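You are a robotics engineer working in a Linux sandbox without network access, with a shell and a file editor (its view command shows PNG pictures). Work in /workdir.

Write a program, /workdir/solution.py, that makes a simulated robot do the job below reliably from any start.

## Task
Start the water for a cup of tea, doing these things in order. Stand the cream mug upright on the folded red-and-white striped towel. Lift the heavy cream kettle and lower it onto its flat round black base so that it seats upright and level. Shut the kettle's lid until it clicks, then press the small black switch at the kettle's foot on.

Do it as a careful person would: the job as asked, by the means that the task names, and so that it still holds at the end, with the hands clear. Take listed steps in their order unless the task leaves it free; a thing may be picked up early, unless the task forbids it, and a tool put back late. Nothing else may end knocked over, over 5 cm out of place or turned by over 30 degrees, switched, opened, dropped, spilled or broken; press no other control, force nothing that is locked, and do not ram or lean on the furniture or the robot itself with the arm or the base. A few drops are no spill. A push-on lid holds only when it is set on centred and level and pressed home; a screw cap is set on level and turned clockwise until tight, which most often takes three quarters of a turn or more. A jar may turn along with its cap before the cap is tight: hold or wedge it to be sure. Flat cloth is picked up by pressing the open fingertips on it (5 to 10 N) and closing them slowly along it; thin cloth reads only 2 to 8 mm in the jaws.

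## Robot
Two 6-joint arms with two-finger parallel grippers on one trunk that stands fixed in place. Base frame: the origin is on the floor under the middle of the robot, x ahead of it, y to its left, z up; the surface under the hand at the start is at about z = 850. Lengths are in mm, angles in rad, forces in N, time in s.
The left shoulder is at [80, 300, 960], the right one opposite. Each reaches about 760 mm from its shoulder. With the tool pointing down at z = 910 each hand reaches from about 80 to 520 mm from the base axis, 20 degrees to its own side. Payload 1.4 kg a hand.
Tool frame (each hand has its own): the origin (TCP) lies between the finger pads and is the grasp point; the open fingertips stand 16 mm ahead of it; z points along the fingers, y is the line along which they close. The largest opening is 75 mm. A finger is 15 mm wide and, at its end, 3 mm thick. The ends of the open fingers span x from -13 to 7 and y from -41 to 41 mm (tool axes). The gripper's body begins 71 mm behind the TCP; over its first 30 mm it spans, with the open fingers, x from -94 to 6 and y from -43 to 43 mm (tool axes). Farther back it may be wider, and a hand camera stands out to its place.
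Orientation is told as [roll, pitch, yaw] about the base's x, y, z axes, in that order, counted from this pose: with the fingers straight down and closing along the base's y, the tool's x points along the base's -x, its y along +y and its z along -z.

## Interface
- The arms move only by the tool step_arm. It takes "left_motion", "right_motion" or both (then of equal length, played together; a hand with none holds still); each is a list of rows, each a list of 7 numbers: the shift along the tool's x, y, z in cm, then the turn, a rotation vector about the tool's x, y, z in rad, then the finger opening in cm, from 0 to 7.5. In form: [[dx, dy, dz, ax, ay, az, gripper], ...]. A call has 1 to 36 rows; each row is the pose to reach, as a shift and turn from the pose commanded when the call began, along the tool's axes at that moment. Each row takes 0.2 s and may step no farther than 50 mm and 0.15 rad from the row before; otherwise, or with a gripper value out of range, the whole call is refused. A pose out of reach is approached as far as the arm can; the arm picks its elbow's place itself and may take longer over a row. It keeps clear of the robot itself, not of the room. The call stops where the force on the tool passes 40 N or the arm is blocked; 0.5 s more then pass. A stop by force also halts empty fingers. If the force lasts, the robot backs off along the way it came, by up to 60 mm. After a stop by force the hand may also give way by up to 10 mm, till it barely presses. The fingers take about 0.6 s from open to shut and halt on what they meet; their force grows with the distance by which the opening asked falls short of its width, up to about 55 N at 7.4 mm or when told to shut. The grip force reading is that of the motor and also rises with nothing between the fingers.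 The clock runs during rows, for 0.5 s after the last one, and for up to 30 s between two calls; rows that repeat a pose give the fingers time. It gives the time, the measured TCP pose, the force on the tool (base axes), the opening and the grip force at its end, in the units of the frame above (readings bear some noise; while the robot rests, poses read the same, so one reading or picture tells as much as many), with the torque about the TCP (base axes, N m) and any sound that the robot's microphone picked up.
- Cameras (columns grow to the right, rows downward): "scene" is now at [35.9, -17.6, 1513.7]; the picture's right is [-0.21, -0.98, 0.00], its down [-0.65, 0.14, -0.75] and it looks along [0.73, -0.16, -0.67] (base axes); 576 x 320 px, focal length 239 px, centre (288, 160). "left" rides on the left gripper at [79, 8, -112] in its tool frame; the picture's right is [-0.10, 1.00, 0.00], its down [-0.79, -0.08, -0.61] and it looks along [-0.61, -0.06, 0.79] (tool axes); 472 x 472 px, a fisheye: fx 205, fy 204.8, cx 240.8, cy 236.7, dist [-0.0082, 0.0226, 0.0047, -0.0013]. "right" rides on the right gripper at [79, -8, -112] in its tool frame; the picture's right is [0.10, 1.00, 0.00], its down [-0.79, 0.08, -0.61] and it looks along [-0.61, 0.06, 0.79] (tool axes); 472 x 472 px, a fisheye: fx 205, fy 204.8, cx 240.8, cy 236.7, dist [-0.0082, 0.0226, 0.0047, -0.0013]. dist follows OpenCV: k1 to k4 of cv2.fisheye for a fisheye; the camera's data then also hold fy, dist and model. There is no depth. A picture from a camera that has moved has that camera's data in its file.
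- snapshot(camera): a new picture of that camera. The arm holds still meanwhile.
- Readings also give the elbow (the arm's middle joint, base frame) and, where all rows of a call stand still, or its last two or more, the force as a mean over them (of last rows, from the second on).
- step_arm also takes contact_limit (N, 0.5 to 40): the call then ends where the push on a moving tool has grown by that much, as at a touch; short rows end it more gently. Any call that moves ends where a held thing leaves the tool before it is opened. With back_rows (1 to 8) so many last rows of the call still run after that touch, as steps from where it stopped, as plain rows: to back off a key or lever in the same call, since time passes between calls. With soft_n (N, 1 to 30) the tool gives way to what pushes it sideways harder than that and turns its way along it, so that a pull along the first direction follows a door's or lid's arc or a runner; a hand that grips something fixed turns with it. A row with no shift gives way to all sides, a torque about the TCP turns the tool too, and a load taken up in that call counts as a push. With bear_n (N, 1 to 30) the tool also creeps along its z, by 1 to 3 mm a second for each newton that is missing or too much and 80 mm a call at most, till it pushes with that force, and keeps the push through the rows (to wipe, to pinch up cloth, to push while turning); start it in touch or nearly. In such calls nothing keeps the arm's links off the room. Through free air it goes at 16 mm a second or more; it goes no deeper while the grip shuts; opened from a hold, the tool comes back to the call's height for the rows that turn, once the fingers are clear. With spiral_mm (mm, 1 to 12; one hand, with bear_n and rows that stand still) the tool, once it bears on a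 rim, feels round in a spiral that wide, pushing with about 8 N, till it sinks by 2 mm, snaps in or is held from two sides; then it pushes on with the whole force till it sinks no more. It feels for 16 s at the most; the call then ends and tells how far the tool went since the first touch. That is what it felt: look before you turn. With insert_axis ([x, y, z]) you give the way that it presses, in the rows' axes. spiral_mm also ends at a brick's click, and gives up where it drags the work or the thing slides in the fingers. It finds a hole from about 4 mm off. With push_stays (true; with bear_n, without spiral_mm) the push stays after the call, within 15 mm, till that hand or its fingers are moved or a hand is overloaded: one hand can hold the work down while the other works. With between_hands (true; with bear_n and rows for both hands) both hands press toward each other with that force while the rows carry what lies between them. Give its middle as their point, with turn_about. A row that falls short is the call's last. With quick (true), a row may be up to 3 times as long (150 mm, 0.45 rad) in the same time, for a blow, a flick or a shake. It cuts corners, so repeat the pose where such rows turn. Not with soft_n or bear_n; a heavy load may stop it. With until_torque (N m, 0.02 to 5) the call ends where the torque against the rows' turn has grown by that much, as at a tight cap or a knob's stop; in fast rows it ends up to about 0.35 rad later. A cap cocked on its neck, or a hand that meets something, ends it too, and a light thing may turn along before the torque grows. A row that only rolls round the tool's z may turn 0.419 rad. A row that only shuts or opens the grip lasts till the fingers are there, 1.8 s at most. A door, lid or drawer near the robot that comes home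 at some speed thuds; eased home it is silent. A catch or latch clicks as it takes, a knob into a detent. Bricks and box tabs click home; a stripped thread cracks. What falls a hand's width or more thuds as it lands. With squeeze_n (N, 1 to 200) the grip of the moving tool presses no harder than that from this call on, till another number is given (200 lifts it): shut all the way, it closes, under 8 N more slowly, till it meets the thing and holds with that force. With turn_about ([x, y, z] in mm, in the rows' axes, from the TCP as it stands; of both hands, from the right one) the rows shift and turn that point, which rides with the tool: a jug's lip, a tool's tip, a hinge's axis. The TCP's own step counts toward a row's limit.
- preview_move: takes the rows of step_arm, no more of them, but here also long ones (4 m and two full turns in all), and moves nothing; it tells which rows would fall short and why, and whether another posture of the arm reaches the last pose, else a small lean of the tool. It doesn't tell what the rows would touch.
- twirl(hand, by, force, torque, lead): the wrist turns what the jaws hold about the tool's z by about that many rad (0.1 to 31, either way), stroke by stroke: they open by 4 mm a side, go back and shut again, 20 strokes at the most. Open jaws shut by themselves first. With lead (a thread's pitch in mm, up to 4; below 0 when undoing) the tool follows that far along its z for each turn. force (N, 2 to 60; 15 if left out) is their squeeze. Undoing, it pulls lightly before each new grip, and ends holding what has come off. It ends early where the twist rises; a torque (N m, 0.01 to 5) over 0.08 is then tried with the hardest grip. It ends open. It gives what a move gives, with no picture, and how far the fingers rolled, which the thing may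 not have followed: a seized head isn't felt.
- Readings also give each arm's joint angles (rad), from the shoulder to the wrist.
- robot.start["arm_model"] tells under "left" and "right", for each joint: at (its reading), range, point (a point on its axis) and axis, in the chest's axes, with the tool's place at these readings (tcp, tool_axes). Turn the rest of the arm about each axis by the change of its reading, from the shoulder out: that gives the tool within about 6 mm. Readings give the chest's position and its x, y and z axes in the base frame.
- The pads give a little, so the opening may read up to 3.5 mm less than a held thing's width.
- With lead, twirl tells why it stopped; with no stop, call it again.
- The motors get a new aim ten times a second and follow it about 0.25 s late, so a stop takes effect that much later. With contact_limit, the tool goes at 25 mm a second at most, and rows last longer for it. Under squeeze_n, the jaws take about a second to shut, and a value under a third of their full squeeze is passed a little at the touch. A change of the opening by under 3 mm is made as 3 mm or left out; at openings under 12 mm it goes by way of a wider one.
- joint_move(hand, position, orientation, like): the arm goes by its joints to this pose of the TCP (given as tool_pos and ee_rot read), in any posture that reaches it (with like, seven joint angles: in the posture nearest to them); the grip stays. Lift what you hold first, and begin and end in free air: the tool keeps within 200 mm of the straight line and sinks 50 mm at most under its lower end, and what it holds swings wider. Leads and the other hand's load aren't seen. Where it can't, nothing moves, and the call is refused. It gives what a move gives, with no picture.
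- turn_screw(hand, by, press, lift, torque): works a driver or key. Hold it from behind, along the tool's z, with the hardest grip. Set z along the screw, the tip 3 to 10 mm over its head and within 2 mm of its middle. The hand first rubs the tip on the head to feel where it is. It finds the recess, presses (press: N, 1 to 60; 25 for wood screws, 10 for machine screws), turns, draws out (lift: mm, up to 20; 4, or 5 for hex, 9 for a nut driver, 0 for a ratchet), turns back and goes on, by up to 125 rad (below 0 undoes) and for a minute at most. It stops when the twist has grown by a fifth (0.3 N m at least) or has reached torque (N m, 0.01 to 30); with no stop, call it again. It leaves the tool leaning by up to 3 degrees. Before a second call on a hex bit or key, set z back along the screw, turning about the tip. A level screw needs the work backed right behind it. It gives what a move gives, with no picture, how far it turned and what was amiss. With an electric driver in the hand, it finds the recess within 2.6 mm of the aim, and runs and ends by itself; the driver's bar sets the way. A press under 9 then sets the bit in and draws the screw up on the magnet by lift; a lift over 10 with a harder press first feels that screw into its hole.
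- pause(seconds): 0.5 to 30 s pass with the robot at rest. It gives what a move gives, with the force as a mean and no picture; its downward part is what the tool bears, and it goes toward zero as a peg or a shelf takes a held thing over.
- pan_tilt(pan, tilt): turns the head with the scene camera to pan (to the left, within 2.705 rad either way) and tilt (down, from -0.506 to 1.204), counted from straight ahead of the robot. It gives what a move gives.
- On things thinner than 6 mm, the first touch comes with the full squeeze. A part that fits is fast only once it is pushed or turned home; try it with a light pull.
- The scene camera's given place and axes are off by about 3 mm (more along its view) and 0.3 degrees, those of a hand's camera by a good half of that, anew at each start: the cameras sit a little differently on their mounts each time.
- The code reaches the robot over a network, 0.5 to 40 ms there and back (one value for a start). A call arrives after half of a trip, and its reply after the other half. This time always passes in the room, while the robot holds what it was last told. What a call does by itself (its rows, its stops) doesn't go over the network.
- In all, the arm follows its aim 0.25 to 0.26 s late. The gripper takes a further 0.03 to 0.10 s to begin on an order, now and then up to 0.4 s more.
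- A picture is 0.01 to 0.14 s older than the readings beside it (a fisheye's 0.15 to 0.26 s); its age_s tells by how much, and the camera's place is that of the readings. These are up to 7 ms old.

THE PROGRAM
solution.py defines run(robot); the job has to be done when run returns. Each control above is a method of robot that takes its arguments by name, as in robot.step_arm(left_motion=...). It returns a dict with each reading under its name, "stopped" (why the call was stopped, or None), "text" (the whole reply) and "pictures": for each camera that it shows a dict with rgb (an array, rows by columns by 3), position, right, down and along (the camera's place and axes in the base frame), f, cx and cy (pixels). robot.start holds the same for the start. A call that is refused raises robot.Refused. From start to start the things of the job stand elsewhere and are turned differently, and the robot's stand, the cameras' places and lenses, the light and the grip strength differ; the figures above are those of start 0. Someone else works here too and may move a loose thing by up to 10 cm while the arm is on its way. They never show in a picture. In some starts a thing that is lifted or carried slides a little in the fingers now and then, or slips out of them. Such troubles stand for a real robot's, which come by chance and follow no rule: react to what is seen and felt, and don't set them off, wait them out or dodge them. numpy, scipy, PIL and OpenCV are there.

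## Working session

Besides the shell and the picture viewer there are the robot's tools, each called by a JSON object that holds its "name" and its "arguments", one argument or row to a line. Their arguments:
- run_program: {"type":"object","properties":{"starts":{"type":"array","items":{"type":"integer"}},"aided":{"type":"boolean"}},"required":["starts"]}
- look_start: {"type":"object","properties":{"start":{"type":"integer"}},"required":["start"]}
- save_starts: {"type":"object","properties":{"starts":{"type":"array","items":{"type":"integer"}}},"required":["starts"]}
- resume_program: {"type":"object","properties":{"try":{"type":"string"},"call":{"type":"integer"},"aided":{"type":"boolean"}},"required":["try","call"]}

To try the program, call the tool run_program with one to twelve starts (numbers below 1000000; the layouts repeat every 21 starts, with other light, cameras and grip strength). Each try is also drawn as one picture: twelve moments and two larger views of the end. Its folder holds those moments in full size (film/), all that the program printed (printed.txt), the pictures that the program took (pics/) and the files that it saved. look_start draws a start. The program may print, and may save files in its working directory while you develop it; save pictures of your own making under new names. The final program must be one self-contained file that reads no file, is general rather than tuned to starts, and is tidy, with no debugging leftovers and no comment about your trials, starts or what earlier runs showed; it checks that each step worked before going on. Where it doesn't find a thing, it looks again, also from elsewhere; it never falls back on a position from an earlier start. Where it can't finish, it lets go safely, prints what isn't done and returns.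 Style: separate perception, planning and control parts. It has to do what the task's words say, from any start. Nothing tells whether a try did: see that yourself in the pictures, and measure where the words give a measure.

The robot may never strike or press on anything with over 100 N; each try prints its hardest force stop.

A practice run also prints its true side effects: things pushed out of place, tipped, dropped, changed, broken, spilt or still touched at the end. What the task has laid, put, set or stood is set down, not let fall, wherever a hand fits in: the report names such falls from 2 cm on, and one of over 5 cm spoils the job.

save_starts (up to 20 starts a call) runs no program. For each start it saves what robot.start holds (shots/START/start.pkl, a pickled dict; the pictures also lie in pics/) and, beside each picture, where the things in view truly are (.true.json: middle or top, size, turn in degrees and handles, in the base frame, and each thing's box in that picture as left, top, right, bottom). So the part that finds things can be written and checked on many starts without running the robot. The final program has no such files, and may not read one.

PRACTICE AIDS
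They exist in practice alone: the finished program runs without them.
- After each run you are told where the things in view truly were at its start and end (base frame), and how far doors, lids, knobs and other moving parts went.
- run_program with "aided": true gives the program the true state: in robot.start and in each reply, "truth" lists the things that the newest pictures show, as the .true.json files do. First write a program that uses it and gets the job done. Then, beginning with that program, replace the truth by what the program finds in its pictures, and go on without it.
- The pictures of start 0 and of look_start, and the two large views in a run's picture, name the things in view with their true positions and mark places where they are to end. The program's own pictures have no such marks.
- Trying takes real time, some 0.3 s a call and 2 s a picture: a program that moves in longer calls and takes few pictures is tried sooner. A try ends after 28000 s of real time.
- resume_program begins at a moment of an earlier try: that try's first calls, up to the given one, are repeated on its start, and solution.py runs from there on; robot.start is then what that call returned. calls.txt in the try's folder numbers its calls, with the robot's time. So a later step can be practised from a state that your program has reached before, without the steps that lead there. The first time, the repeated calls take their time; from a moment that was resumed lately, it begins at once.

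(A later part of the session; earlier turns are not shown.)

```bash
cd /workdir && wc -l src/* && cat src/00_head* src/10_geometry* src/20_shapes*
```

```text
   23 src/00_head.py
  105 src/10_geometry.py
  280 src/20_shapes.py
  207 src/30_picture.py
  149 src/35_finding.py
   95 src/40_arm.py
  295 src/45_plans.py
  177 src/50_control.py
  103 src/55_view.py
  377 src/60_job.py
 1811 total
"""Start the water for tea: mug on the towel, kettle on its base, lid shut, switch on.

Parts: geometry, shapes, perception, planning, control, and the job itself.
Lengths are in mm, angles in rad, poses are 4 x 4 matrices in the robot's base frame.
"""
from contextlib import suppress
from typing import NamedTuple

import cv2
import numpy as np
from scipy.ndimage import map_coordinates
from scipy.spatial.transform import Rotation

COUNTER_Z = 850.0
DEG = np.pi / 180
X, Y, Z = np.eye(3)
FINGERS_DOWN = np.diag([-1.0, 1.0, -1.0])


class Trouble(Exception):
    """A step did not work out; the message says what was seen or felt."""


# ======================================================================== geometry

def unit(v):
    return v / np.maximum(np.linalg.norm(v, axis=-1, keepdims=True), 1e-9)


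def wrap(angle):
    return (angle + np.pi) % (2 * np.pi) - np.pi


def polar(radius, angle, z=0.0):
    return np.stack(np.broadcast_arrays(radius * np.cos(angle), radius * np.sin(angle), z), -1)


def bearing(v):
    return np.arctan2(v[..., 1], v[..., 0])


def turn(rotvec):
    return Rotation.from_rotvec(rotvec).as_matrix()


def rotvec(matrix):
    return Rotation.from_matrix(matrix).as_rotvec()


def make_pose(position=(0, 0, 0), rotation=np.eye(3)):
    pose = np.eye(4)
    pose[:3, :3], pose[:3, 3] = rotation, position
    return pose


def upright(x, y, z, yaw=0.0):
    return make_pose((x, y, z), turn(yaw * Z))


def aimed(position, heading, tilt, roll=0.0):
    """Tool pose with the fingers raised by tilt from straight down, toward heading."""
    return make_pose(position, turn(heading * Z) @ turn(-tilt * Y) @ FINGERS_DOWN @ turn(roll * Z))


def inverse(pose):
    return make_pose(-pose[:3, :3].T @ pose[:3, 3], pose[:3, :3].T)


def to_world(pose, points):
    return np.asarray(points, float) @ pose[:3, :3].T + pose[:3, 3]


def to_local(pose, points):
    return (points - pose[:3, 3]) @ pose[:3, :3]


def shifted(pose, shift):
    return make_pose(pose[:3, 3] + shift, pose[:3, :3])


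def displaced(pose, step, pivot=None):
    """The pose shifted by step[:3] and turned by step[3:] about the pivot (its origin if None)."""
    pivot = pose[:3, 3] if pivot is None else pivot
    spin = turn(step[3:])
    return make_pose(pivot + spin @ (pose[:3, 3] - pivot) + step[:3], spin @ pose[:3, :3])


def difference(start, end):
    """The step with which displaced() takes start to end."""
    return np.r_[end[:3, 3] - start[:3, 3], rotvec(end[:3, :3] @ start[:3, :3].T)]


def gap(start, end):
    """Distance and angle between two poses."""
    step = difference(start, end)
    return np.linalg.norm(step[:3]), np.linalg.norm(step[3:])


def between(start, end, stride, swing):
    """Poses along the straight way, at most stride and swing apart; the last one is end."""
    step = difference(start, end)
    count = max(1, int(np.ceil(max(np.linalg.norm(step[:3]) / stride, np.linalg.norm(step[3:]) / swing))))
    return [displaced(start, step * k / count) for k in range(1, count + 1)]


def yaw_of(pose):
    return bearing(pose[:3, 0])


def lean_of(pose):
    return np.arccos(np.clip(pose[2, 2], -1, 1))


def distance_to_path(points, path):
    """Distance from each point to a polyline."""
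    start, along = path[:-1], np.diff(path, axis=0)
    offset = points[..., None, :] - start
    share = np.clip((offset * along).sum(-1) / (along * along).sum(-1), 0, 1)
    return np.sqrt(((offset - share[..., None] * along) ** 2).sum(-1).min(-1))


def distance_to_drum(points, radius, bottom, top):
    """Signed distance to an upright cylinder round the z axis."""
    out = np.hypot(points[..., 0], points[..., 1]) - radius
    over = np.maximum(bottom - points[..., 2], points[..., 2] - top)
    return np.hypot(np.maximum(out, 0), np.maximum(over, 0)) + np.minimum(np.maximum(out, over), 0)


# ======================================================================== shapes
# A shape's origin is the middle of its underside; its x points to the handle.
# An outline is an array of rows: point, tangent, outward direction, and +1 or -1
# for an edge whose inner side is the brighter or the darker one.

BRIGHT, DARK = 1.0, -1.0


def edge_rows(points, tangents, outward, shade):
    points, tangents, outward = np.broadcast_arrays(points, tangents, outward)
    return np.c_[points, tangents, outward, np.full(len(points), shade)]


def side_edges(profile, eye, count, shade):
    """The two flanks of a turned body whose profile lists (radius, height)."""
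    z = np.linspace(profile[0, 1] + 2, profile[-1, 1] - 2, count)
    radius, below, above = (np.interp(z + dz, profile[:, 1], profile[:, 0]) for dz in (0, -2, 2))
    slope = (above - below) / 4
    half = np.arccos(np.clip((radius - slope * (z - eye[2])) / max(np.hypot(*eye[:2]), 1), -1, 1))
    return np.concatenate([edge_rows(polar(radius, a, z), polar(slope, a, 1.0), polar(1.0, a), shade)
                           for a in (bearing(eye) + half, bearing(eye) - half)])


def ring_edges(radius, z, eye, first, last, count, outward, shade):
    """Part of a level circle; the angles count from the side that faces the eye."""
    a = bearing(eye) + np.linspace(first, last, count)
    return edge_rows(polar(radius, a, z), polar(1.0, a + np.pi / 2), polar(outward[0], a, outward[1]), shade)


def tube_edges(path, radii, eye, shade):
    tangents = unit(np.gradient(path, axis=0))
    across = unit(np.cross(tangents, eye - path))
    offset = across * radii ** 2 / np.linalg.norm(across * radii, axis=1, keepdims=True)
    return np.concatenate([edge_rows(path + s * offset, tangents, s * across, shade) for s in (1, -1)])


def line_edges(start, end, count, outward, shade):
    share = (np.arange(count)[:, None] + 0.5) / count
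    return edge_rows(start + share * (end - start), unit(end - start), outward, shade)


def moved_edges(pose, rows):
    spin = pose[:3, :3].T
    return np.c_[to_world(pose, rows[:, :3]), rows[:, 3:6] @ spin, rows[:, 6:9] @ spin, rows[:, 9]]


def skin_of(profile):
    """Points all over a turned body."""
    return polar(profile[:, :1], np.arange(16) * np.pi / 8, profile[:, 1:]).reshape(-1, 3)


def in_handle_plane(points):
    return np.insert(np.array(points, float), 1, 0.0, axis=1)


class Mug:
    RADIUS, HEIGHT, SIZE, SHADE = 39.5, 95.0, 95.0, BRIGHT
    WEIGHT, MASS_CENTRE, PIVOT = 3.0, np.array([4.0, 0, 45]), np.zeros(3)
    PROFILE = np.array([(38.0, 8), (38.7, 20), (39.5, 55), (40.0, 93)])
    HANDLE = in_handle_plane([(48, 80.5), (56, 80.5), (64, 76), (70, 67), (72.5, 56), (71.5, 44),
                              (66, 33), (58, 24), (49, 17.5)])

    def round_edges(self, eye):
        top = np.pi * (eye[2] > self.HEIGHT)
        return np.concatenate([side_edges(self.PROFILE, eye, 11, BRIGHT),
                               ring_edges(37.6, 2.0, eye, -65 * DEG, 65 * DEG, 14, (1, -1), BRIGHT),
                               ring_edges(38.7, 94.5, eye, top - 68 * DEG, top + 68 * DEG, 14, (0.3, 1), BRIGHT)])

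    def other_edges(self, eye):
        rows = tube_edges(self.HANDLE, np.array([4.5, 6.2, 4.5]), eye, BRIGHT)
        behind = rows[:, None, :3] + unit(rows[:, :3] - eye)[:, None] * np.arange(0, 90, 6)[:, None]
        return rows[self.body_distance(behind).min(1) > 2]

    def body_distance(self, points):
        return distance_to_drum(points, self.RADIUS - 1.5, 3, self.HEIGHT - 1.5)

    def distance(self, points):
        return np.minimum(self.body_distance(points), distance_to_path(points, self.HANDLE[::2]) - 5)

    def skin(self):
        return np.r_[skin_of(self.PROFILE), self.HANDLE + 5 * X]


class Base:
    RADIUS, HEIGHT, SIZE, SHADE = 88.5, 23.0, 95.0, DARK
    SEAT = 17.0

    def round_edges(self, eye):
        half = np.arccos(min(1.0, self.RADIUS / max(np.hypot(*eye[:2]), 1)))
        return np.concatenate([
            ring_edges(self.RADIUS, 0.0, eye, 0.1 - half, half - 0.1, 28, (1, -1), DARK),
            ring_edges(self.RADIUS, self.HEIGHT, eye, half + 0.1, 2 * np.pi - half - 0.1, 28, (1, 1), DARK),
            side_edges(np.array([(self.RADIUS, 0), (self.RADIUS, self.HEIGHT)]), eye, 3, DARK)])

    def other_edges(self, eye):
        return np.zeros((0, 10))

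    def distance(self, points):
        return distance_to_drum(points, self.RADIUS - 1, 1, self.HEIGHT - 1)


class Towel:
    RADIUS, HEIGHT, SIZE = 113.0, 17.0, 115.0
    SIDE, SEAT = 160.0, 17.0

    def distance(self, points):
        out = np.abs(points - self.HEIGHT / 2 * Z) - np.array([self.SIDE, self.SIDE, self.HEIGHT]) / 2
        return np.linalg.norm(np.maximum(out, 0), axis=-1) + np.minimum(out.max(-1), 0)


class Kettle:
    RADIUS, HEIGHT, SIZE, SHADE = 78.0, 196.0, 320.0, BRIGHT
    WEIGHT, MASS_CENTRE = 14.0, np.array([8.0, 0, 80])
    PIVOT = np.array([-45.0, 0, 0])  # it turns about this point when its handle is swung aside
    PROFILE = np.array([(78.2, 15), (77.9, 30), (73.8, 70), (68.5, 120), (63.7, 165), (60.4, 188)])
    HANDLE = in_handle_plane([
        (72, 177.3), (80, 178), (88, 178.6), (97, 178.6), (107, 175.5), (115, 169), (120, 160), (122.3, 149),
        (123, 139), (123.6, 129), (124.2, 119), (124.8, 109), (125.4, 99), (126, 89), (126.6, 78), (126.5, 66),
        (123, 55), (116, 47.5), (105, 43), (96, 40.3), (87, 37.6)])
    HANDLE_RADIUS = 11.0
    WINDOW_BEARING = -102 * DEG
    HINGE = np.array([62.0, 0, 199])
    LID_OPEN, LID_RADIUS, LID_MIDDLE, LID_LENGTH = 82 * DEG, 57.6, 59.6, 103.0
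    KNOB = np.array([-74.0, 0, 16])
    SWITCH_BEARING, SWITCH_TRAVEL = -60 * DEG, 14 * DEG
    PADDLE = np.array([42.0, 0, 0])

    def __init__(self, lid=LID_OPEN, switch=0.0):
        self.lid, self.switch = lid, switch

    def lid_frame(self):
        """Frame at the hinge in which the lid lies along -x, with its knob toward +z."""
        return make_pose(self.HINGE, turn(self.lid * Y))

    def switch_frame(self):
        """Frame at the switch's pivot in which its lever lies along +x."""
        return make_pose(polar(72.0, self.SWITCH_BEARING, 22.0), turn(self.SWITCH_BEARING * Z) @ turn(self.switch * Y))

    def radius_at(self, z):
        return np.interp(z, self.PROFILE[:, 1], self.PROFILE[:, 0])

    def round_edges(self, eye):
        parts = [side_edges(self.PROFILE, eye, 18, BRIGHT),
                 ring_edges(78.2, 15.0, eye, -62 * DEG, 62 * DEG, 22, (0, -1), BRIGHT),
                 ring_edges(77.2, 0.0, eye, -62 * DEG, 62 * DEG, 16, (1, -1), DARK)]
        if eye[2] > self.HEIGHT + 35:
            parts.append(ring_edges(56.5, self.HEIGHT, eye, -60 * DEG, 60 * DEG, 14, (1, 0), DARK))
        return np.concatenate(parts)

    def other_edges(self, eye):
        return np.concatenate([tube_edges(self.HANDLE, np.array([11.2, 10.5, 11.2]), eye, DARK),
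                               self.window_edges(eye), self.lid_edges(eye), self.switch_edges(eye)])

    def window_edges(self, eye):
        if unit(eye[:2] - polar(70.0, self.WINDOW_BEARING)[:2]) @ polar(1.0, self.WINDOW_BEARING)[:2] < 0.5:
            return np.zeros((0, 10))
        z = np.linspace(40, 138, 9)
        radius, parts = self.radius_at(z) + 1, []
        for side, end in ((1, 34.1), (-1, 143.9)):
            a = self.WINDOW_BEARING + side * 12.2 / radius
            parts.append(edge_rows(polar(radius, a, z), Z, polar(1.0, a + side * np.pi / 2), DARK))
            a = self.WINDOW_BEARING + np.array([-0.06, 0.06])
            parts.append(edge_rows(polar(self.radius_at(end) + 1, a, end), polar(1.0, a + np.pi / 2), -side * Z, DARK))
        return np.concatenate(parts)

    def lid_edges(self, eye):
        frame = self.lid_frame()
        view = unit(to_local(frame, eye) + self.LID_MIDDLE * X)
        if abs(view[2]) < 0.35 or self.lid < 20 * DEG:
            return np.zeros((0, 10))
        a = np.pi + DEG * np.r_[np.linspace(45, 140, 8), -np.linspace(45, 140, 8)]
        outward = polar(1.0, a)
        points = self.LID_RADIUS * outward - self.LID_MIDDLE * X
        points[:, 2] = -0.7 - 1.3 * np.sign(view[2] * (outward @ view))
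        front = -self.LID_LENGTH * X
        return moved_edges(frame, np.r_[edge_rows(points, polar(1.0, a + np.pi / 2), outward, DARK),
                                        line_edges(front - 25 * Y, front + 25 * Y, 5, -X, DARK)])

    def switch_edges(self, eye):
        frame = self.switch_frame()
        eye, parts = to_local(frame, eye), []
        for start, end, outward in (((30, 12.6), (51, 12.6), Y), ((30, -12.6), (51, -12.6), -Y),
                                    ((53.6, -10), (53.6, 10), X)):
            start, end = np.r_[start, 0.0], np.r_[end, 0.0]
            z = -3.7 if outward @ (eye - start) * eye[2] > 0 else 1.0
            parts.append(line_edges(start + z * Z, end + z * Z, 3, outward, DARK))
        return moved_edges(frame, np.concatenate(parts))

    def body_distance(self, points):
        return distance_to_drum(points, self.radius_at(points[..., 2]) - 1, 1, self.HEIGHT - 1)

    def handle_distance(self, points):
        return distance_to_path(points, self.HANDLE[[0, 3, 5, 7, 15, 17, 20]]) - self.HANDLE_RADIUS

    def lid_distance(self, points):
        points = to_local(self.lid_frame(), points)
        disc = np.maximum(distance_to_drum(points + self.LID_MIDDLE * X, self.LID_RADIUS - 1, -1, 1),
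                          -points[..., 0] - self.LID_LENGTH + 1)
        return np.minimum(disc, np.linalg.norm(points - self.KNOB, axis=-1) - 12)

    def knob_distance(self, points):
        return np.linalg.norm(to_local(self.lid_frame(), points) - self.KNOB, axis=-1) - 12

    def switch_distance(self, points):
        return distance_to_drum(to_local(self.switch_frame(), points) - self.PADDLE, 12.0, -3, 1)

    def distance(self, points):
        return np.minimum.reduce([self.body_distance(points), self.handle_distance(points),
                                  self.lid_distance(points), self.switch_distance(points)])

    def skin(self):
        return np.r_[skin_of(self.PROFILE[::2]), self.HANDLE[::3] + 11 * X, to_world(self.switch_frame(), [(54, 0, 0)])]


class Gripper:
    """The hand's solids in the tool frame; the opening is in mm."""
    TIP = np.array([7.0, 0, 16])  # the lowest edge of the shut fingers
    FINGER = np.array([(7, 0, 16), (-6, 0, 16), (7, 3, 16), (-6, 3, 16), (8, 0, -66), (8, 24, -58), (8, 24, -70),
                       (-56, 0, -44), (-56, 16, -48), (-66, 24, -70), (-66, 0, -70)], float)
    BODY = np.array([(x, y, z) for x in (-96, 8) for y in (-44, 44) for z in (-60, -88)], float)
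    MOTOR = np.concatenate([polar(31.0, np.arange(8) * np.pi / 4, z) - 44 * X for z in (-85.0, -200.0)])

    @classmethod
    def hulls(cls, opening):
        finger = cls.FINGER + Y * opening / 2
        return [finger, finger * (1, -1, 1), cls.BODY, cls.MOTOR]

    @classmethod
    def balls(cls, pose, opening):
        balls = np.r_[cls.finger_balls(opening), cls.body_balls()]
        return np.c_[to_world(pose, balls[:, :3]), balls[:, 3]]

    @staticmethod
    def finger_balls(opening):
        """Balls (centre, radius) that fill both fingers."""
        balls = [(x, opening / 2 + r, z, r) for z, r, xs in (
            (14, 2, (5, -4)), (4, 3, (4, -4, -13)), (-8, 4.5, (3, -10, -22)), (-21, 6, (2, -10, -22, -32)),
            (-36, 8, (0, -14, -28, -42)), (-56, 12, (-4, -22, -40, -58))) for x in xs]
        return np.r_[balls, np.array(balls) * (1, -1, 1, 1)]

    @staticmethod
    def body_balls():
        """Balls that fill the gripper's body, its motor and the camera on its stalk."""
        plate = [(x, y, -76, 15) for x in (-82, -57, -32, -7) for y in (-30, 0, 30)]
        motor = [(-44, 0, z, 32) for z in (-105, -135, -165)]
        stalk = [(x, 0, -122, 10) for x in (0, 18, 36, 54)]
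        return np.array(plate + motor + stalk + [(80, 0, -120, 22)], float)


class Thing:
    """A shape at a pose."""

    def __init__(self, name, shape, pose):
        self.name, self.shape, self.pose = name, shape, pose

    @property
    def position(self):
        return self.pose[:3, 3]

    def at(self, pose):
        return Thing(self.name, self.shape, pose)

    def outline(self, eye, round_only=False):
        eye = to_local(self.pose, eye)
        rows = self.shape.round_edges(eye)
        return moved_edges(self.pose, rows if round_only else np.r_[rows, self.shape.other_edges(eye)])

    def part(self, name):
        """The distance function of one part, such as "handle"."""
        return lambda points: getattr(self.shape, name + "_distance")(to_local(self.pose, points))

    def distance(self, points):
        """Signed distance of the points, exact only near the thing."""
        local = to_local(self.pose, points)
        result = distance_to_drum(local, min(self.shape.SIZE, 140.0), 0, self.shape.SIZE) + 1
        near = result < 60
        result[near] = self.shape.distance(local[near])
        return result
```

```bash
cd /workdir && cat src/30_picture* src/35_finding*
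```

```text
# ======================================================================== perception
# A spread is the expected error of a pose: x, y, z in mm, then turns about x, y, z.

def spread_of(across, up, lean, yaw):
    return np.array([across, across, up, lean * DEG, lean * DEG, yaw * DEG]) + 1e-6


def camera_pose(data):
    axes = np.array([data["right"], data["down"], data["along"]]).T
    return make_pose(data["position"], Rotation.from_matrix(axes).as_matrix())


class Picture:
    """One camera picture, with the camera's estimated pose and the pixels that the robot leaves clear."""
    DIRECTIONS = 12

    def __init__(self, data, pose, spread, pivot=None):
        self.data, self.pose, self.spread = data, pose, spread
        self.pivot = pose[:3, 3] if pivot is None else pivot
        self.rgb = np.asarray(data["rgb"], np.float32)
        green, blue = self.rgb[..., 1], self.rgb[..., 2]
        self.cream = cv2.GaussianBlur(np.maximum(green + 0.8 * (green - blue), 0), (0, 0), 0.7)
        self.clear = np.zeros(green.shape, np.uint8)
        self.clear[2:-2, 2:-2] = 1
        if "dist" in data:
            v, u = np.indices(green.shape)
            self.clear[np.hypot(u - data["cx"], v - data["cy"]) > 0.48 * len(green)] = 0
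        self._edge_distances = None

    @property
    def eye(self):
        return self.pose[:3, 3]

    def project(self, points):
        local, data = to_local(self.pose, points), self.data
        if "dist" in data:
            off_axis = np.maximum(np.hypot(local[..., 0], local[..., 1]), 1e-9)
            angle = np.arctan2(off_axis, local[..., 2])
            square = np.minimum(angle, 1.6) ** 2
            scale = angle * (1 + square * np.polyval(data["dist"][::-1], square)) / off_axis
        else:
            scale = 1 / np.maximum(local[..., 2], 1.0)
        return local[..., :2] * scale[..., None] * (data["f"], data.get("fy", data["f"])) + (data["cx"], data["cy"])

    def lookup(self, image, pixels):
        """The image's nearest values; those of its border stand for all that lies outside."""
        u, v = (np.clip(np.rint(pixels[..., k]), 0, image.shape[1 - k] - 1).astype(int) for k in (0, 1))
        return image[v, u]

    def cover(self, points, margin=0):
        """Mark the convex hull of these points as hidden."""
        hull = cv2.convexHull(np.rint(np.clip(self.project(points), -2000, 2000)).astype(np.int32))
        cv2.fillConvexPoly(self.clear, hull, 0)
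        if margin:
            cv2.polylines(self.clear, [hull], True, 0, 2 * margin)

    def cover_balls(self, balls):
        """Mark these balls (centre, radius) as hidden."""
        for centre, radius in zip(balls[:, :3], balls[:, 3]):
            ray = unit(centre - self.eye)
            if ray @ self.pose[:3, 2] > 0.35 and np.linalg.norm(centre - self.eye) > 1.5 * radius:
                across = unit(np.cross(ray, self.pose[:3, 1]))
                self.cover(centre + polar(radius, np.arange(10) * np.pi / 5)[:, :2] @ [across, np.cross(ray, across)])

    def shows(self, points, hiders):
        """Which points are in view. Each ray is followed to the eye, in strides as long as the room round it."""
        seen = self.lookup(self.clear, self.project(points)) > 0
        ray, length = unit(self.eye - points), np.linalg.norm(self.eye - points, axis=1)
        gone = np.full(len(points), 7.0)
        for _ in range(14):
            going = np.flatnonzero(seen & (gone < length))
            if not len(going) or not hiders:
                break
            room = np.min([t.distance(points[going] + gone[going, None] * ray[going]) for t in hiders], axis=0)
            seen[going] = room > -1.2
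            gone[going] += np.maximum(room, 0.35 * gone[going].clip(10, 40))
        return seen

    def edge_distances(self):
        """For each direction of falling brightness, each pixel's distance to such an edge."""
        if self._edge_distances is None:
            level = np.log(self.cream + 25)
            fall = [(-500 * cv2.Sobel(level, cv2.CV_32F, *order)).astype(np.int16) for order in ((1, 0), (0, 1))]
            edges = (cv2.Canny(*fall, 90, 200, L2gradient=True) > 0) & (self.clear > 0)
            direction = np.arctan2(fall[1], fall[0])
            self._edge_distances = np.stack([
                cv2.distanceTransform(np.uint8(~(edges & (np.cos(direction - a) > 0.88))), cv2.DIST_L2, 3)
                for a in 2 * np.pi * np.arange(self.DIRECTIONS) / self.DIRECTIONS], -1)
        return self._edge_distances


class Contour:
    """The part of a thing's outline that a picture should show."""

    def __init__(self, picture, thing, others=(), whole=False):
        """With whole, it is all of the outline that doesn't depend on the thing's turn, hidden or not."""
        rows = thing.outline(picture.eye, round_only=whole)
        if not whole:
            rows = rows[picture.shows(rows[:, :3], [thing, *others])]
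        self.picture, self.points, self.shades = picture, rows[:, :3], rows[:, 9]
        self.pixels = picture.project(self.points)
        self.slopes = np.stack([picture.project(self.points + axis) - self.pixels for axis in (X, Y, Z)], -1)
        across = unit(np.einsum("nij,nj->ni", self.slopes, rows[:, 3:6]))[:, ::-1] * (1, -1)
        self.normals = across * np.sign(np.einsum("ni,nij,nj->n", across, self.slopes, rows[:, 6:9]))[:, None]

    def __len__(self):
        return len(self.points)

    def jacobian(self, pivot):
        """How far each edge moves outward, in pixels, for a small step of the thing about the pivot."""
        gradient = np.einsum("ni,nij->nj", self.normals, self.slopes)
        return np.c_[gradient, np.cross(self.points - pivot, gradient)]

    def nearness(self, steps, pivot, tolerance):
        """For each step of the thing, and each of its points: 1 on a fitting edge, 0 far from any, 0.4 if hidden."""
        spins = Rotation.from_rotvec(steps[:, 3:]).as_matrix()
        pixels = self.picture.project((self.points - pivot) @ spins.transpose(0, 2, 1) + pivot + steps[:, None, :3])
        maps = self.picture.edge_distances()
        u, v = (np.clip(np.rint(pixels[..., k]), 0, maps.shape[1 - k] - 1).astype(int) for k in (0, 1))
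        direction = np.rint(bearing(self.normals * self.shades[:, None]) * maps.shape[2] / (2 * np.pi)).astype(int)
        near = 1 / (1 + (maps[v, u, direction % maps.shape[2]] / tolerance) ** 2)
        return np.where(self.picture.clear[v, u] > 0, near, 0.4)

    def find_edges(self, reach):
        """The offset of the best edge within reach along each normal, and whether there is one."""
        offsets = np.arange(-reach - 1, reach + 1.01, 0.25)
        probes = self.pixels[:, None] + offsets[:, None] * self.normals[:, None]
        level = map_coordinates(self.picture.cream, [probes[..., 1], probes[..., 0]], order=1, mode="nearest")
        fall = (level[:, :-8] - level[:, 8:]) * self.shades[:, None]
        contrast = np.minimum(fall / (level[:, :-8] + level[:, 8:] + 30), 0.25)[:, 1:-1]
        offsets = offsets[5:-5]
        peaks = (fall[:, 1:-1] >= fall[:, :-2]) & (fall[:, 1:-1] > fall[:, 2:])
        merit = np.where(peaks, contrast * np.exp(-0.5 * (offsets / reach) ** 2), 0)
        return offsets[merit.argmax(1)], merit.max(1) > 0.03

    def matches(self):
        """How many of the points lie on an edge of the right kind."""
        offsets, found = self.find_edges(2.5)
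        return int((found & (np.abs(offsets) <= 1.3)).sum())

    def support(self):
        return self.matches() / max(len(self), 1)


def contours_of(picture, things, hiders=()):
    everything = [*things, *hiders]
    return [Contour(picture, thing, [t for t in everything if t is not thing]) for thing in things]


def search_step(contours, pivot, spread, widest, tries=2000):
    """The rigid step within the spread that best lays the contours on edges, by annealed sampling."""
    contours = [c for c in contours if len(c)]
    if not contours:
        return np.zeros(6)
    random = np.random.default_rng(0)
    jacobian = np.concatenate([c.jacobian(pivot) for c in contours])
    stiffness = jacobian.T @ jacobian / len(jacobian)
    steps = np.r_[np.zeros((1, 6)), random.normal(size=(tries, 6)) * spread]
    for tolerance in np.geomspace(widest, 1.2, 6):
        merit = sum(c.nearness(steps, pivot, tolerance).sum(1) for c in contours) / len(jacobian)
        best = steps[np.argsort(0.004 * ((steps / spread) ** 2).sum(1) - merit)[:40]]
        scatter = np.linalg.cholesky(np.linalg.inv(stiffness / (0.45 * tolerance) ** 2 + np.diag(4 / spread ** 2)))
        steps = np.r_[best, np.repeat(best, 15, 0) + random.normal(size=(600, 6)) @ scatter.T]
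    return best[0]


def search_thing(pictures, thing, spread, widest, hiders=(), whole=False, pivot=None):
    """Move the thing to where the pictures show it."""
    contours = [Contour(picture, thing, hiders, whole) for picture in pictures]
    pivot = thing.position if pivot is None else pivot
    thing.pose = displaced(thing.pose, search_step(contours, pivot, spread, widest), pivot)


def search_camera(picture, things, hiders=()):
    """Move the picture's camera to where it shows the things as they stand."""
    step = search_step(contours_of(picture, things, hiders), picture.pivot, picture.spread, 7.0, tries=3000)
    picture.pose = inverse(displaced(np.eye(4), step, picture.pivot)) @ picture.pose


def refine(pictures, things, spreads, hiders=(), reaches=(4, 3, 2, 2), priors=None):
    """Fit the poses of things and cameras together to the edges, each held to its prior by its spread."""
    movers = [*things, *pictures]
    priors = priors or [m.pose for m in movers]
    firmness = 1 / np.concatenate([*spreads, *(p.spread for p in pictures)]) ** 2
    for reach in reaches:
        pivots = [t.position for t in things] + [p.pivot for p in pictures]
        blocks, offsets = [], []
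        for k, picture in enumerate(pictures, len(things)):
            for i, contour in enumerate(contours_of(picture, things, hiders)):
                offset, found = contour.find_edges(reach)
                block = np.zeros((len(contour), 6 * len(movers)))
                block[:, 6 * i:6 * i + 6] = contour.jacobian(pivots[i])
                block[:, 6 * k:6 * k + 6] = -contour.jacobian(pivots[k])
                blocks.append(block[found])
                offsets.append(offset[found])
        jacobian, offsets = np.concatenate(blocks), np.concatenate(offsets)
        gone = np.concatenate([difference(shifted(np.eye(4), pivot), m.pose @ inverse(prior) @ shifted(np.eye(4), pivot))
                               for m, prior, pivot in zip(movers, priors, pivots)])
        step = np.zeros(len(firmness))
        for _ in range(6):
            weights = 2 / (1 + ((offsets - jacobian @ step) / (0.35 * reach)) ** 2)
            step = np.linalg.solve(jacobian.T @ (jacobian * weights[:, None]) + np.diag(firmness),
                                   jacobian.T @ (weights * offsets) - firmness * gone)
        for mover, part, pivot in zip(movers, step.reshape(-1, 6), pivots):
            mover.pose = displaced(mover.pose, part, pivot)


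WORKTOP = np.array([(330.0, -720.0), (900.0, 720.0)])  # corners of the area that is searched
SUPPORTS = {"mug": "towel", "kettle": "base"}


def likely_places(picture, thing, count):
    """The spots on the counter where the thing's round outline lies best on edges."""
    tile = np.stack(np.meshgrid(*[np.arange(-56.0, 57, 8)] * 2), -1).reshape(-1, 2)
    steps = np.c_[tile, np.zeros((len(tile), 4))]
    spots, merits = [], []
    for x in np.arange(WORKTOP[0, 0] + 60, WORKTOP[1, 0], 120):
        for y in np.arange(WORKTOP[0, 1] + 60, WORKTOP[1, 1], 120):
            contour = Contour(picture, thing.at(upright(x, y, COUNTER_Z)), whole=True)
            spots.append(tile + (x, y))
            merits.append(contour.nearness(steps, np.array([x, y, COUNTER_Z]), 2.0).mean(1))
    spots, merits, best = np.concatenate(spots), np.concatenate(merits), []
    for _ in range(count):
        best.append(spots[merits.argmax()])
        merits = np.where(np.linalg.norm(spots - best[-1], axis=1) < 40, 0, merits)
    return best


def counter_level(picture):
    points = np.stack(np.meshgrid(np.arange(450, 800, 25), np.arange(-500, 500, 25), COUNTER_Z), -1).reshape(-1, 3)
    levels = picture.lookup(picture.cream, picture.project(points[picture.shows(points, [])]))
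    return np.median(levels if len(levels) else picture.cream)


def are_bare(picture, spots, radius, hiders):
    """For each spot: whether all that the picture shows within the radius looks like the grey counter."""
    disc = polar(np.linspace(0.2, 1, 5)[:, None] * radius, np.arange(20) * np.pi / 10).reshape(-1, 3)
    points = (spots[:, None] + disc).reshape(-1, 3)
    pixels = picture.project(points)
    level, colour = picture.lookup(picture.cream, pixels) / counter_level(picture), picture.lookup(picture.rgb, pixels)
    colour = colour / np.median(picture.rgb, axis=(0, 1))
    odd = (level < 0.45) | (level > 1.5) | (colour[:, 0] > 1.3 * colour[:, 2])
    odd[odd] = picture.shows(points[odd] + 3 * Z, hiders)
    return odd.reshape(len(spots), -1).sum(1) < 8


def has_its_shade(picture, thing, hiders):
    """Whether the thing's body shows as bright or as dark as it should, compared with the counter."""
    shape, facing = thing.shape, bearing(picture.eye - thing.position)
    angles, shares = (a.ravel() for a in np.meshgrid(np.linspace(-1, 1, 9), np.linspace(0.3, 0.9, 5)))
    if shape.SHADE == BRIGHT:
        body = thing.position + polar(0.85 * shape.RADIUS, facing + angles, shares * shape.HEIGHT)
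    else:
        body = thing.position + polar(0.9 * shape.RADIUS * shares, 2.8 * angles, shape.HEIGHT)
    levels = picture.lookup(picture.cream, picture.project(body[picture.shows(body, hiders)])) / counter_level(picture)
    return len(levels) >= 8 and (np.median(levels) > 1.05 if shape.SHADE == BRIGHT else np.percentile(levels, 85) < 0.55)


def face_handle(picture, thing, hiders):
    """Turn the thing about its axis to where the picture shows its handle."""
    def merit(yaw):
        contour = Contour(picture, thing.at(upright(*thing.position, yaw)), hiders)
        return (contour.nearness(np.zeros((1, 6)), thing.position, 1.5) - 0.5).sum()

    thing.pose = upright(*thing.position, max(np.arange(0, 360, 6) * DEG, key=merit))


def is_shown(picture, thing, hiders=(), least=0.6):
    """True or False; None if too little of the thing is in view to tell."""
    contour = Contour(picture, thing, hiders)
    return contour.support() >= least if len(contour) >= 20 else None


def find_thing(picture, name, shape, others):
    """Search the counter for the mug, the kettle or the base; None if the picture doesn't show it."""
    best, best_merit = None, 0
    template = Thing(name, shape, np.eye(4))
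    for spot in likely_places(picture, template, 5):
        thing = template.at(upright(*spot, COUNTER_Z))
        stand_on_support(picture, thing, others)
        if not has_its_shade(picture, thing, others):
            continue
        search_thing([picture], thing, spread_of(6, 0, 0, 0), 2.5, others, whole=True)
        if name != "base":
            face_handle(picture, thing, others)
        refine([picture], [thing], [spread_of(5, 0, 0, 6)], others, reaches=(3, 2, 2))
        contour = Contour(picture, thing, others)
        merit = contour.matches() - 0.7 * len(contour)
        if len(contour) >= 25 and merit > best_merit:
            best, best_merit = thing, merit
    return best


def stand_on_support(picture, thing, others):
    """Slide the mug or the kettle along its line of sight up onto the towel or the base, if that lies there."""
    for support in others:
        if SUPPORTS.get(thing.name) == support.name:
            ray = picture.eye - thing.position
            raised = shifted(thing.pose, ray * (COUNTER_Z + support.shape.SEAT - thing.position[2]) / ray[2])
            if support.distance(raised[None, :3, 3] - 8 * Z)[0] < 0:
                thing.pose = raised


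def at_rest(thing, others):
    """The thing upright on the counter, or on the towel or the base if that lies under its middle."""
    under = np.r_[thing.position[:2], COUNTER_Z + 9]
    seats = [t.shape.SEAT for t in others if t.name in SUPPORTS.values() and t.distance(under[None])[0] < 0]
    return thing.at(upright(*under[:2], COUNTER_Z + max(seats, default=0), yaw_of(thing.pose)))


def towel_evidence(picture, points, hiders):
    """For a grid of points: which are in view, which show striped cloth, and which its white stripes."""
    pixels = picture.project(points)
    colour = cv2.remap(picture.rgb, pixels.astype(np.float32), None, cv2.INTER_LINEAR)
    seen = picture.lookup(picture.clear, pixels) > 0
    if not seen.any():
        return seen, seen, seen
    colour /= np.median(picture.rgb[picture.clear > 0], axis=0) + 1
    red = seen & (colour[..., 0] > 1.6 * colour[..., 1:].max(-1)) & (colour[..., 0] > 0.3)
    cloth = cv2.morphologyEx(np.uint8(red), cv2.MORPH_CLOSE, np.ones((9, 9), np.uint8)) > 0
    near = cv2.dilate(np.uint8(red), np.ones((41, 41), np.uint8)) > 0
    seen[near] = picture.shows(points[near], hiders)
    return seen, cloth & seen, cloth & seen & ~red & (colour.min(-1) > 0.7)


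def find_towel(pictures, hiders, expected=None):
    """Search the counter, seen from above, for a square of red and white stripes."""
    cell = 4.0
    x, y = np.meshgrid(*(np.arange(low, high, cell) for low, high in WORKTOP.T), indexing="ij")
    points = np.stack([x, y, np.full(x.shape, COUNTER_Z + 0.6 * Towel.HEIGHT)], -1)
    seen, cloth, white = np.any([towel_evidence(picture, points, hiders) for picture in pictures], axis=0)
    evidence = 1.6 * cloth - 0.6 * seen
    pull = 0 if expected is None else np.minimum(np.linalg.norm(points - expected.position, axis=-1), 100) / 2000
    offsets = np.stack(np.meshgrid(*[np.arange(-36, 37) * cell] * 2, [0], indexing="ij"), -1)[:, :, 0]
    best, best_merit = None, 0.3
    for yaw in np.arange(0, 90, 7.5) * DEG:
        out = np.abs(offsets @ turn(yaw * Z)).max(-1) - Towel.SIDE / 2
        inside, rim = np.float32(out < 0), np.float32((out > 0) & (out < 24))
        sums = [cv2.filter2D(np.float32(image), -1, kernel / inside.sum(), borderType=cv2.BORDER_CONSTANT)
                for image, kernel in ((evidence, inside), (cloth, rim), (white, inside))]
        merit = (sums[0] - sums[1] - pull) * (sums[2] > 0.12 * sums[0])
        at = np.unravel_index(merit.argmax(), merit.shape)
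        if merit[at] > best_merit:
            best, best_merit = Thing("towel", Towel(), upright(x[at], y[at], COUNTER_Z, yaw)), merit[at]
    return best


def lamp_is_lit(picture, kettle):
    """Whether the switch glows blue, as it does while the kettle heats."""
    frame = kettle.pose @ Kettle(switch=Kettle.SWITCH_TRAVEL).switch_frame()
    patch = np.stack(np.meshgrid(np.arange(24, 56), np.arange(-14, 15), 1), -1).reshape(-1, 3)
    colour = picture.lookup(picture.rgb, picture.project(to_world(frame, patch)))
    colour /= np.median(picture.rgb[picture.clear > 0], axis=0) + 1
    return np.mean(colour[:, 2] > 1.35 * colour[:, 0] + 0.08) > 0.06
```

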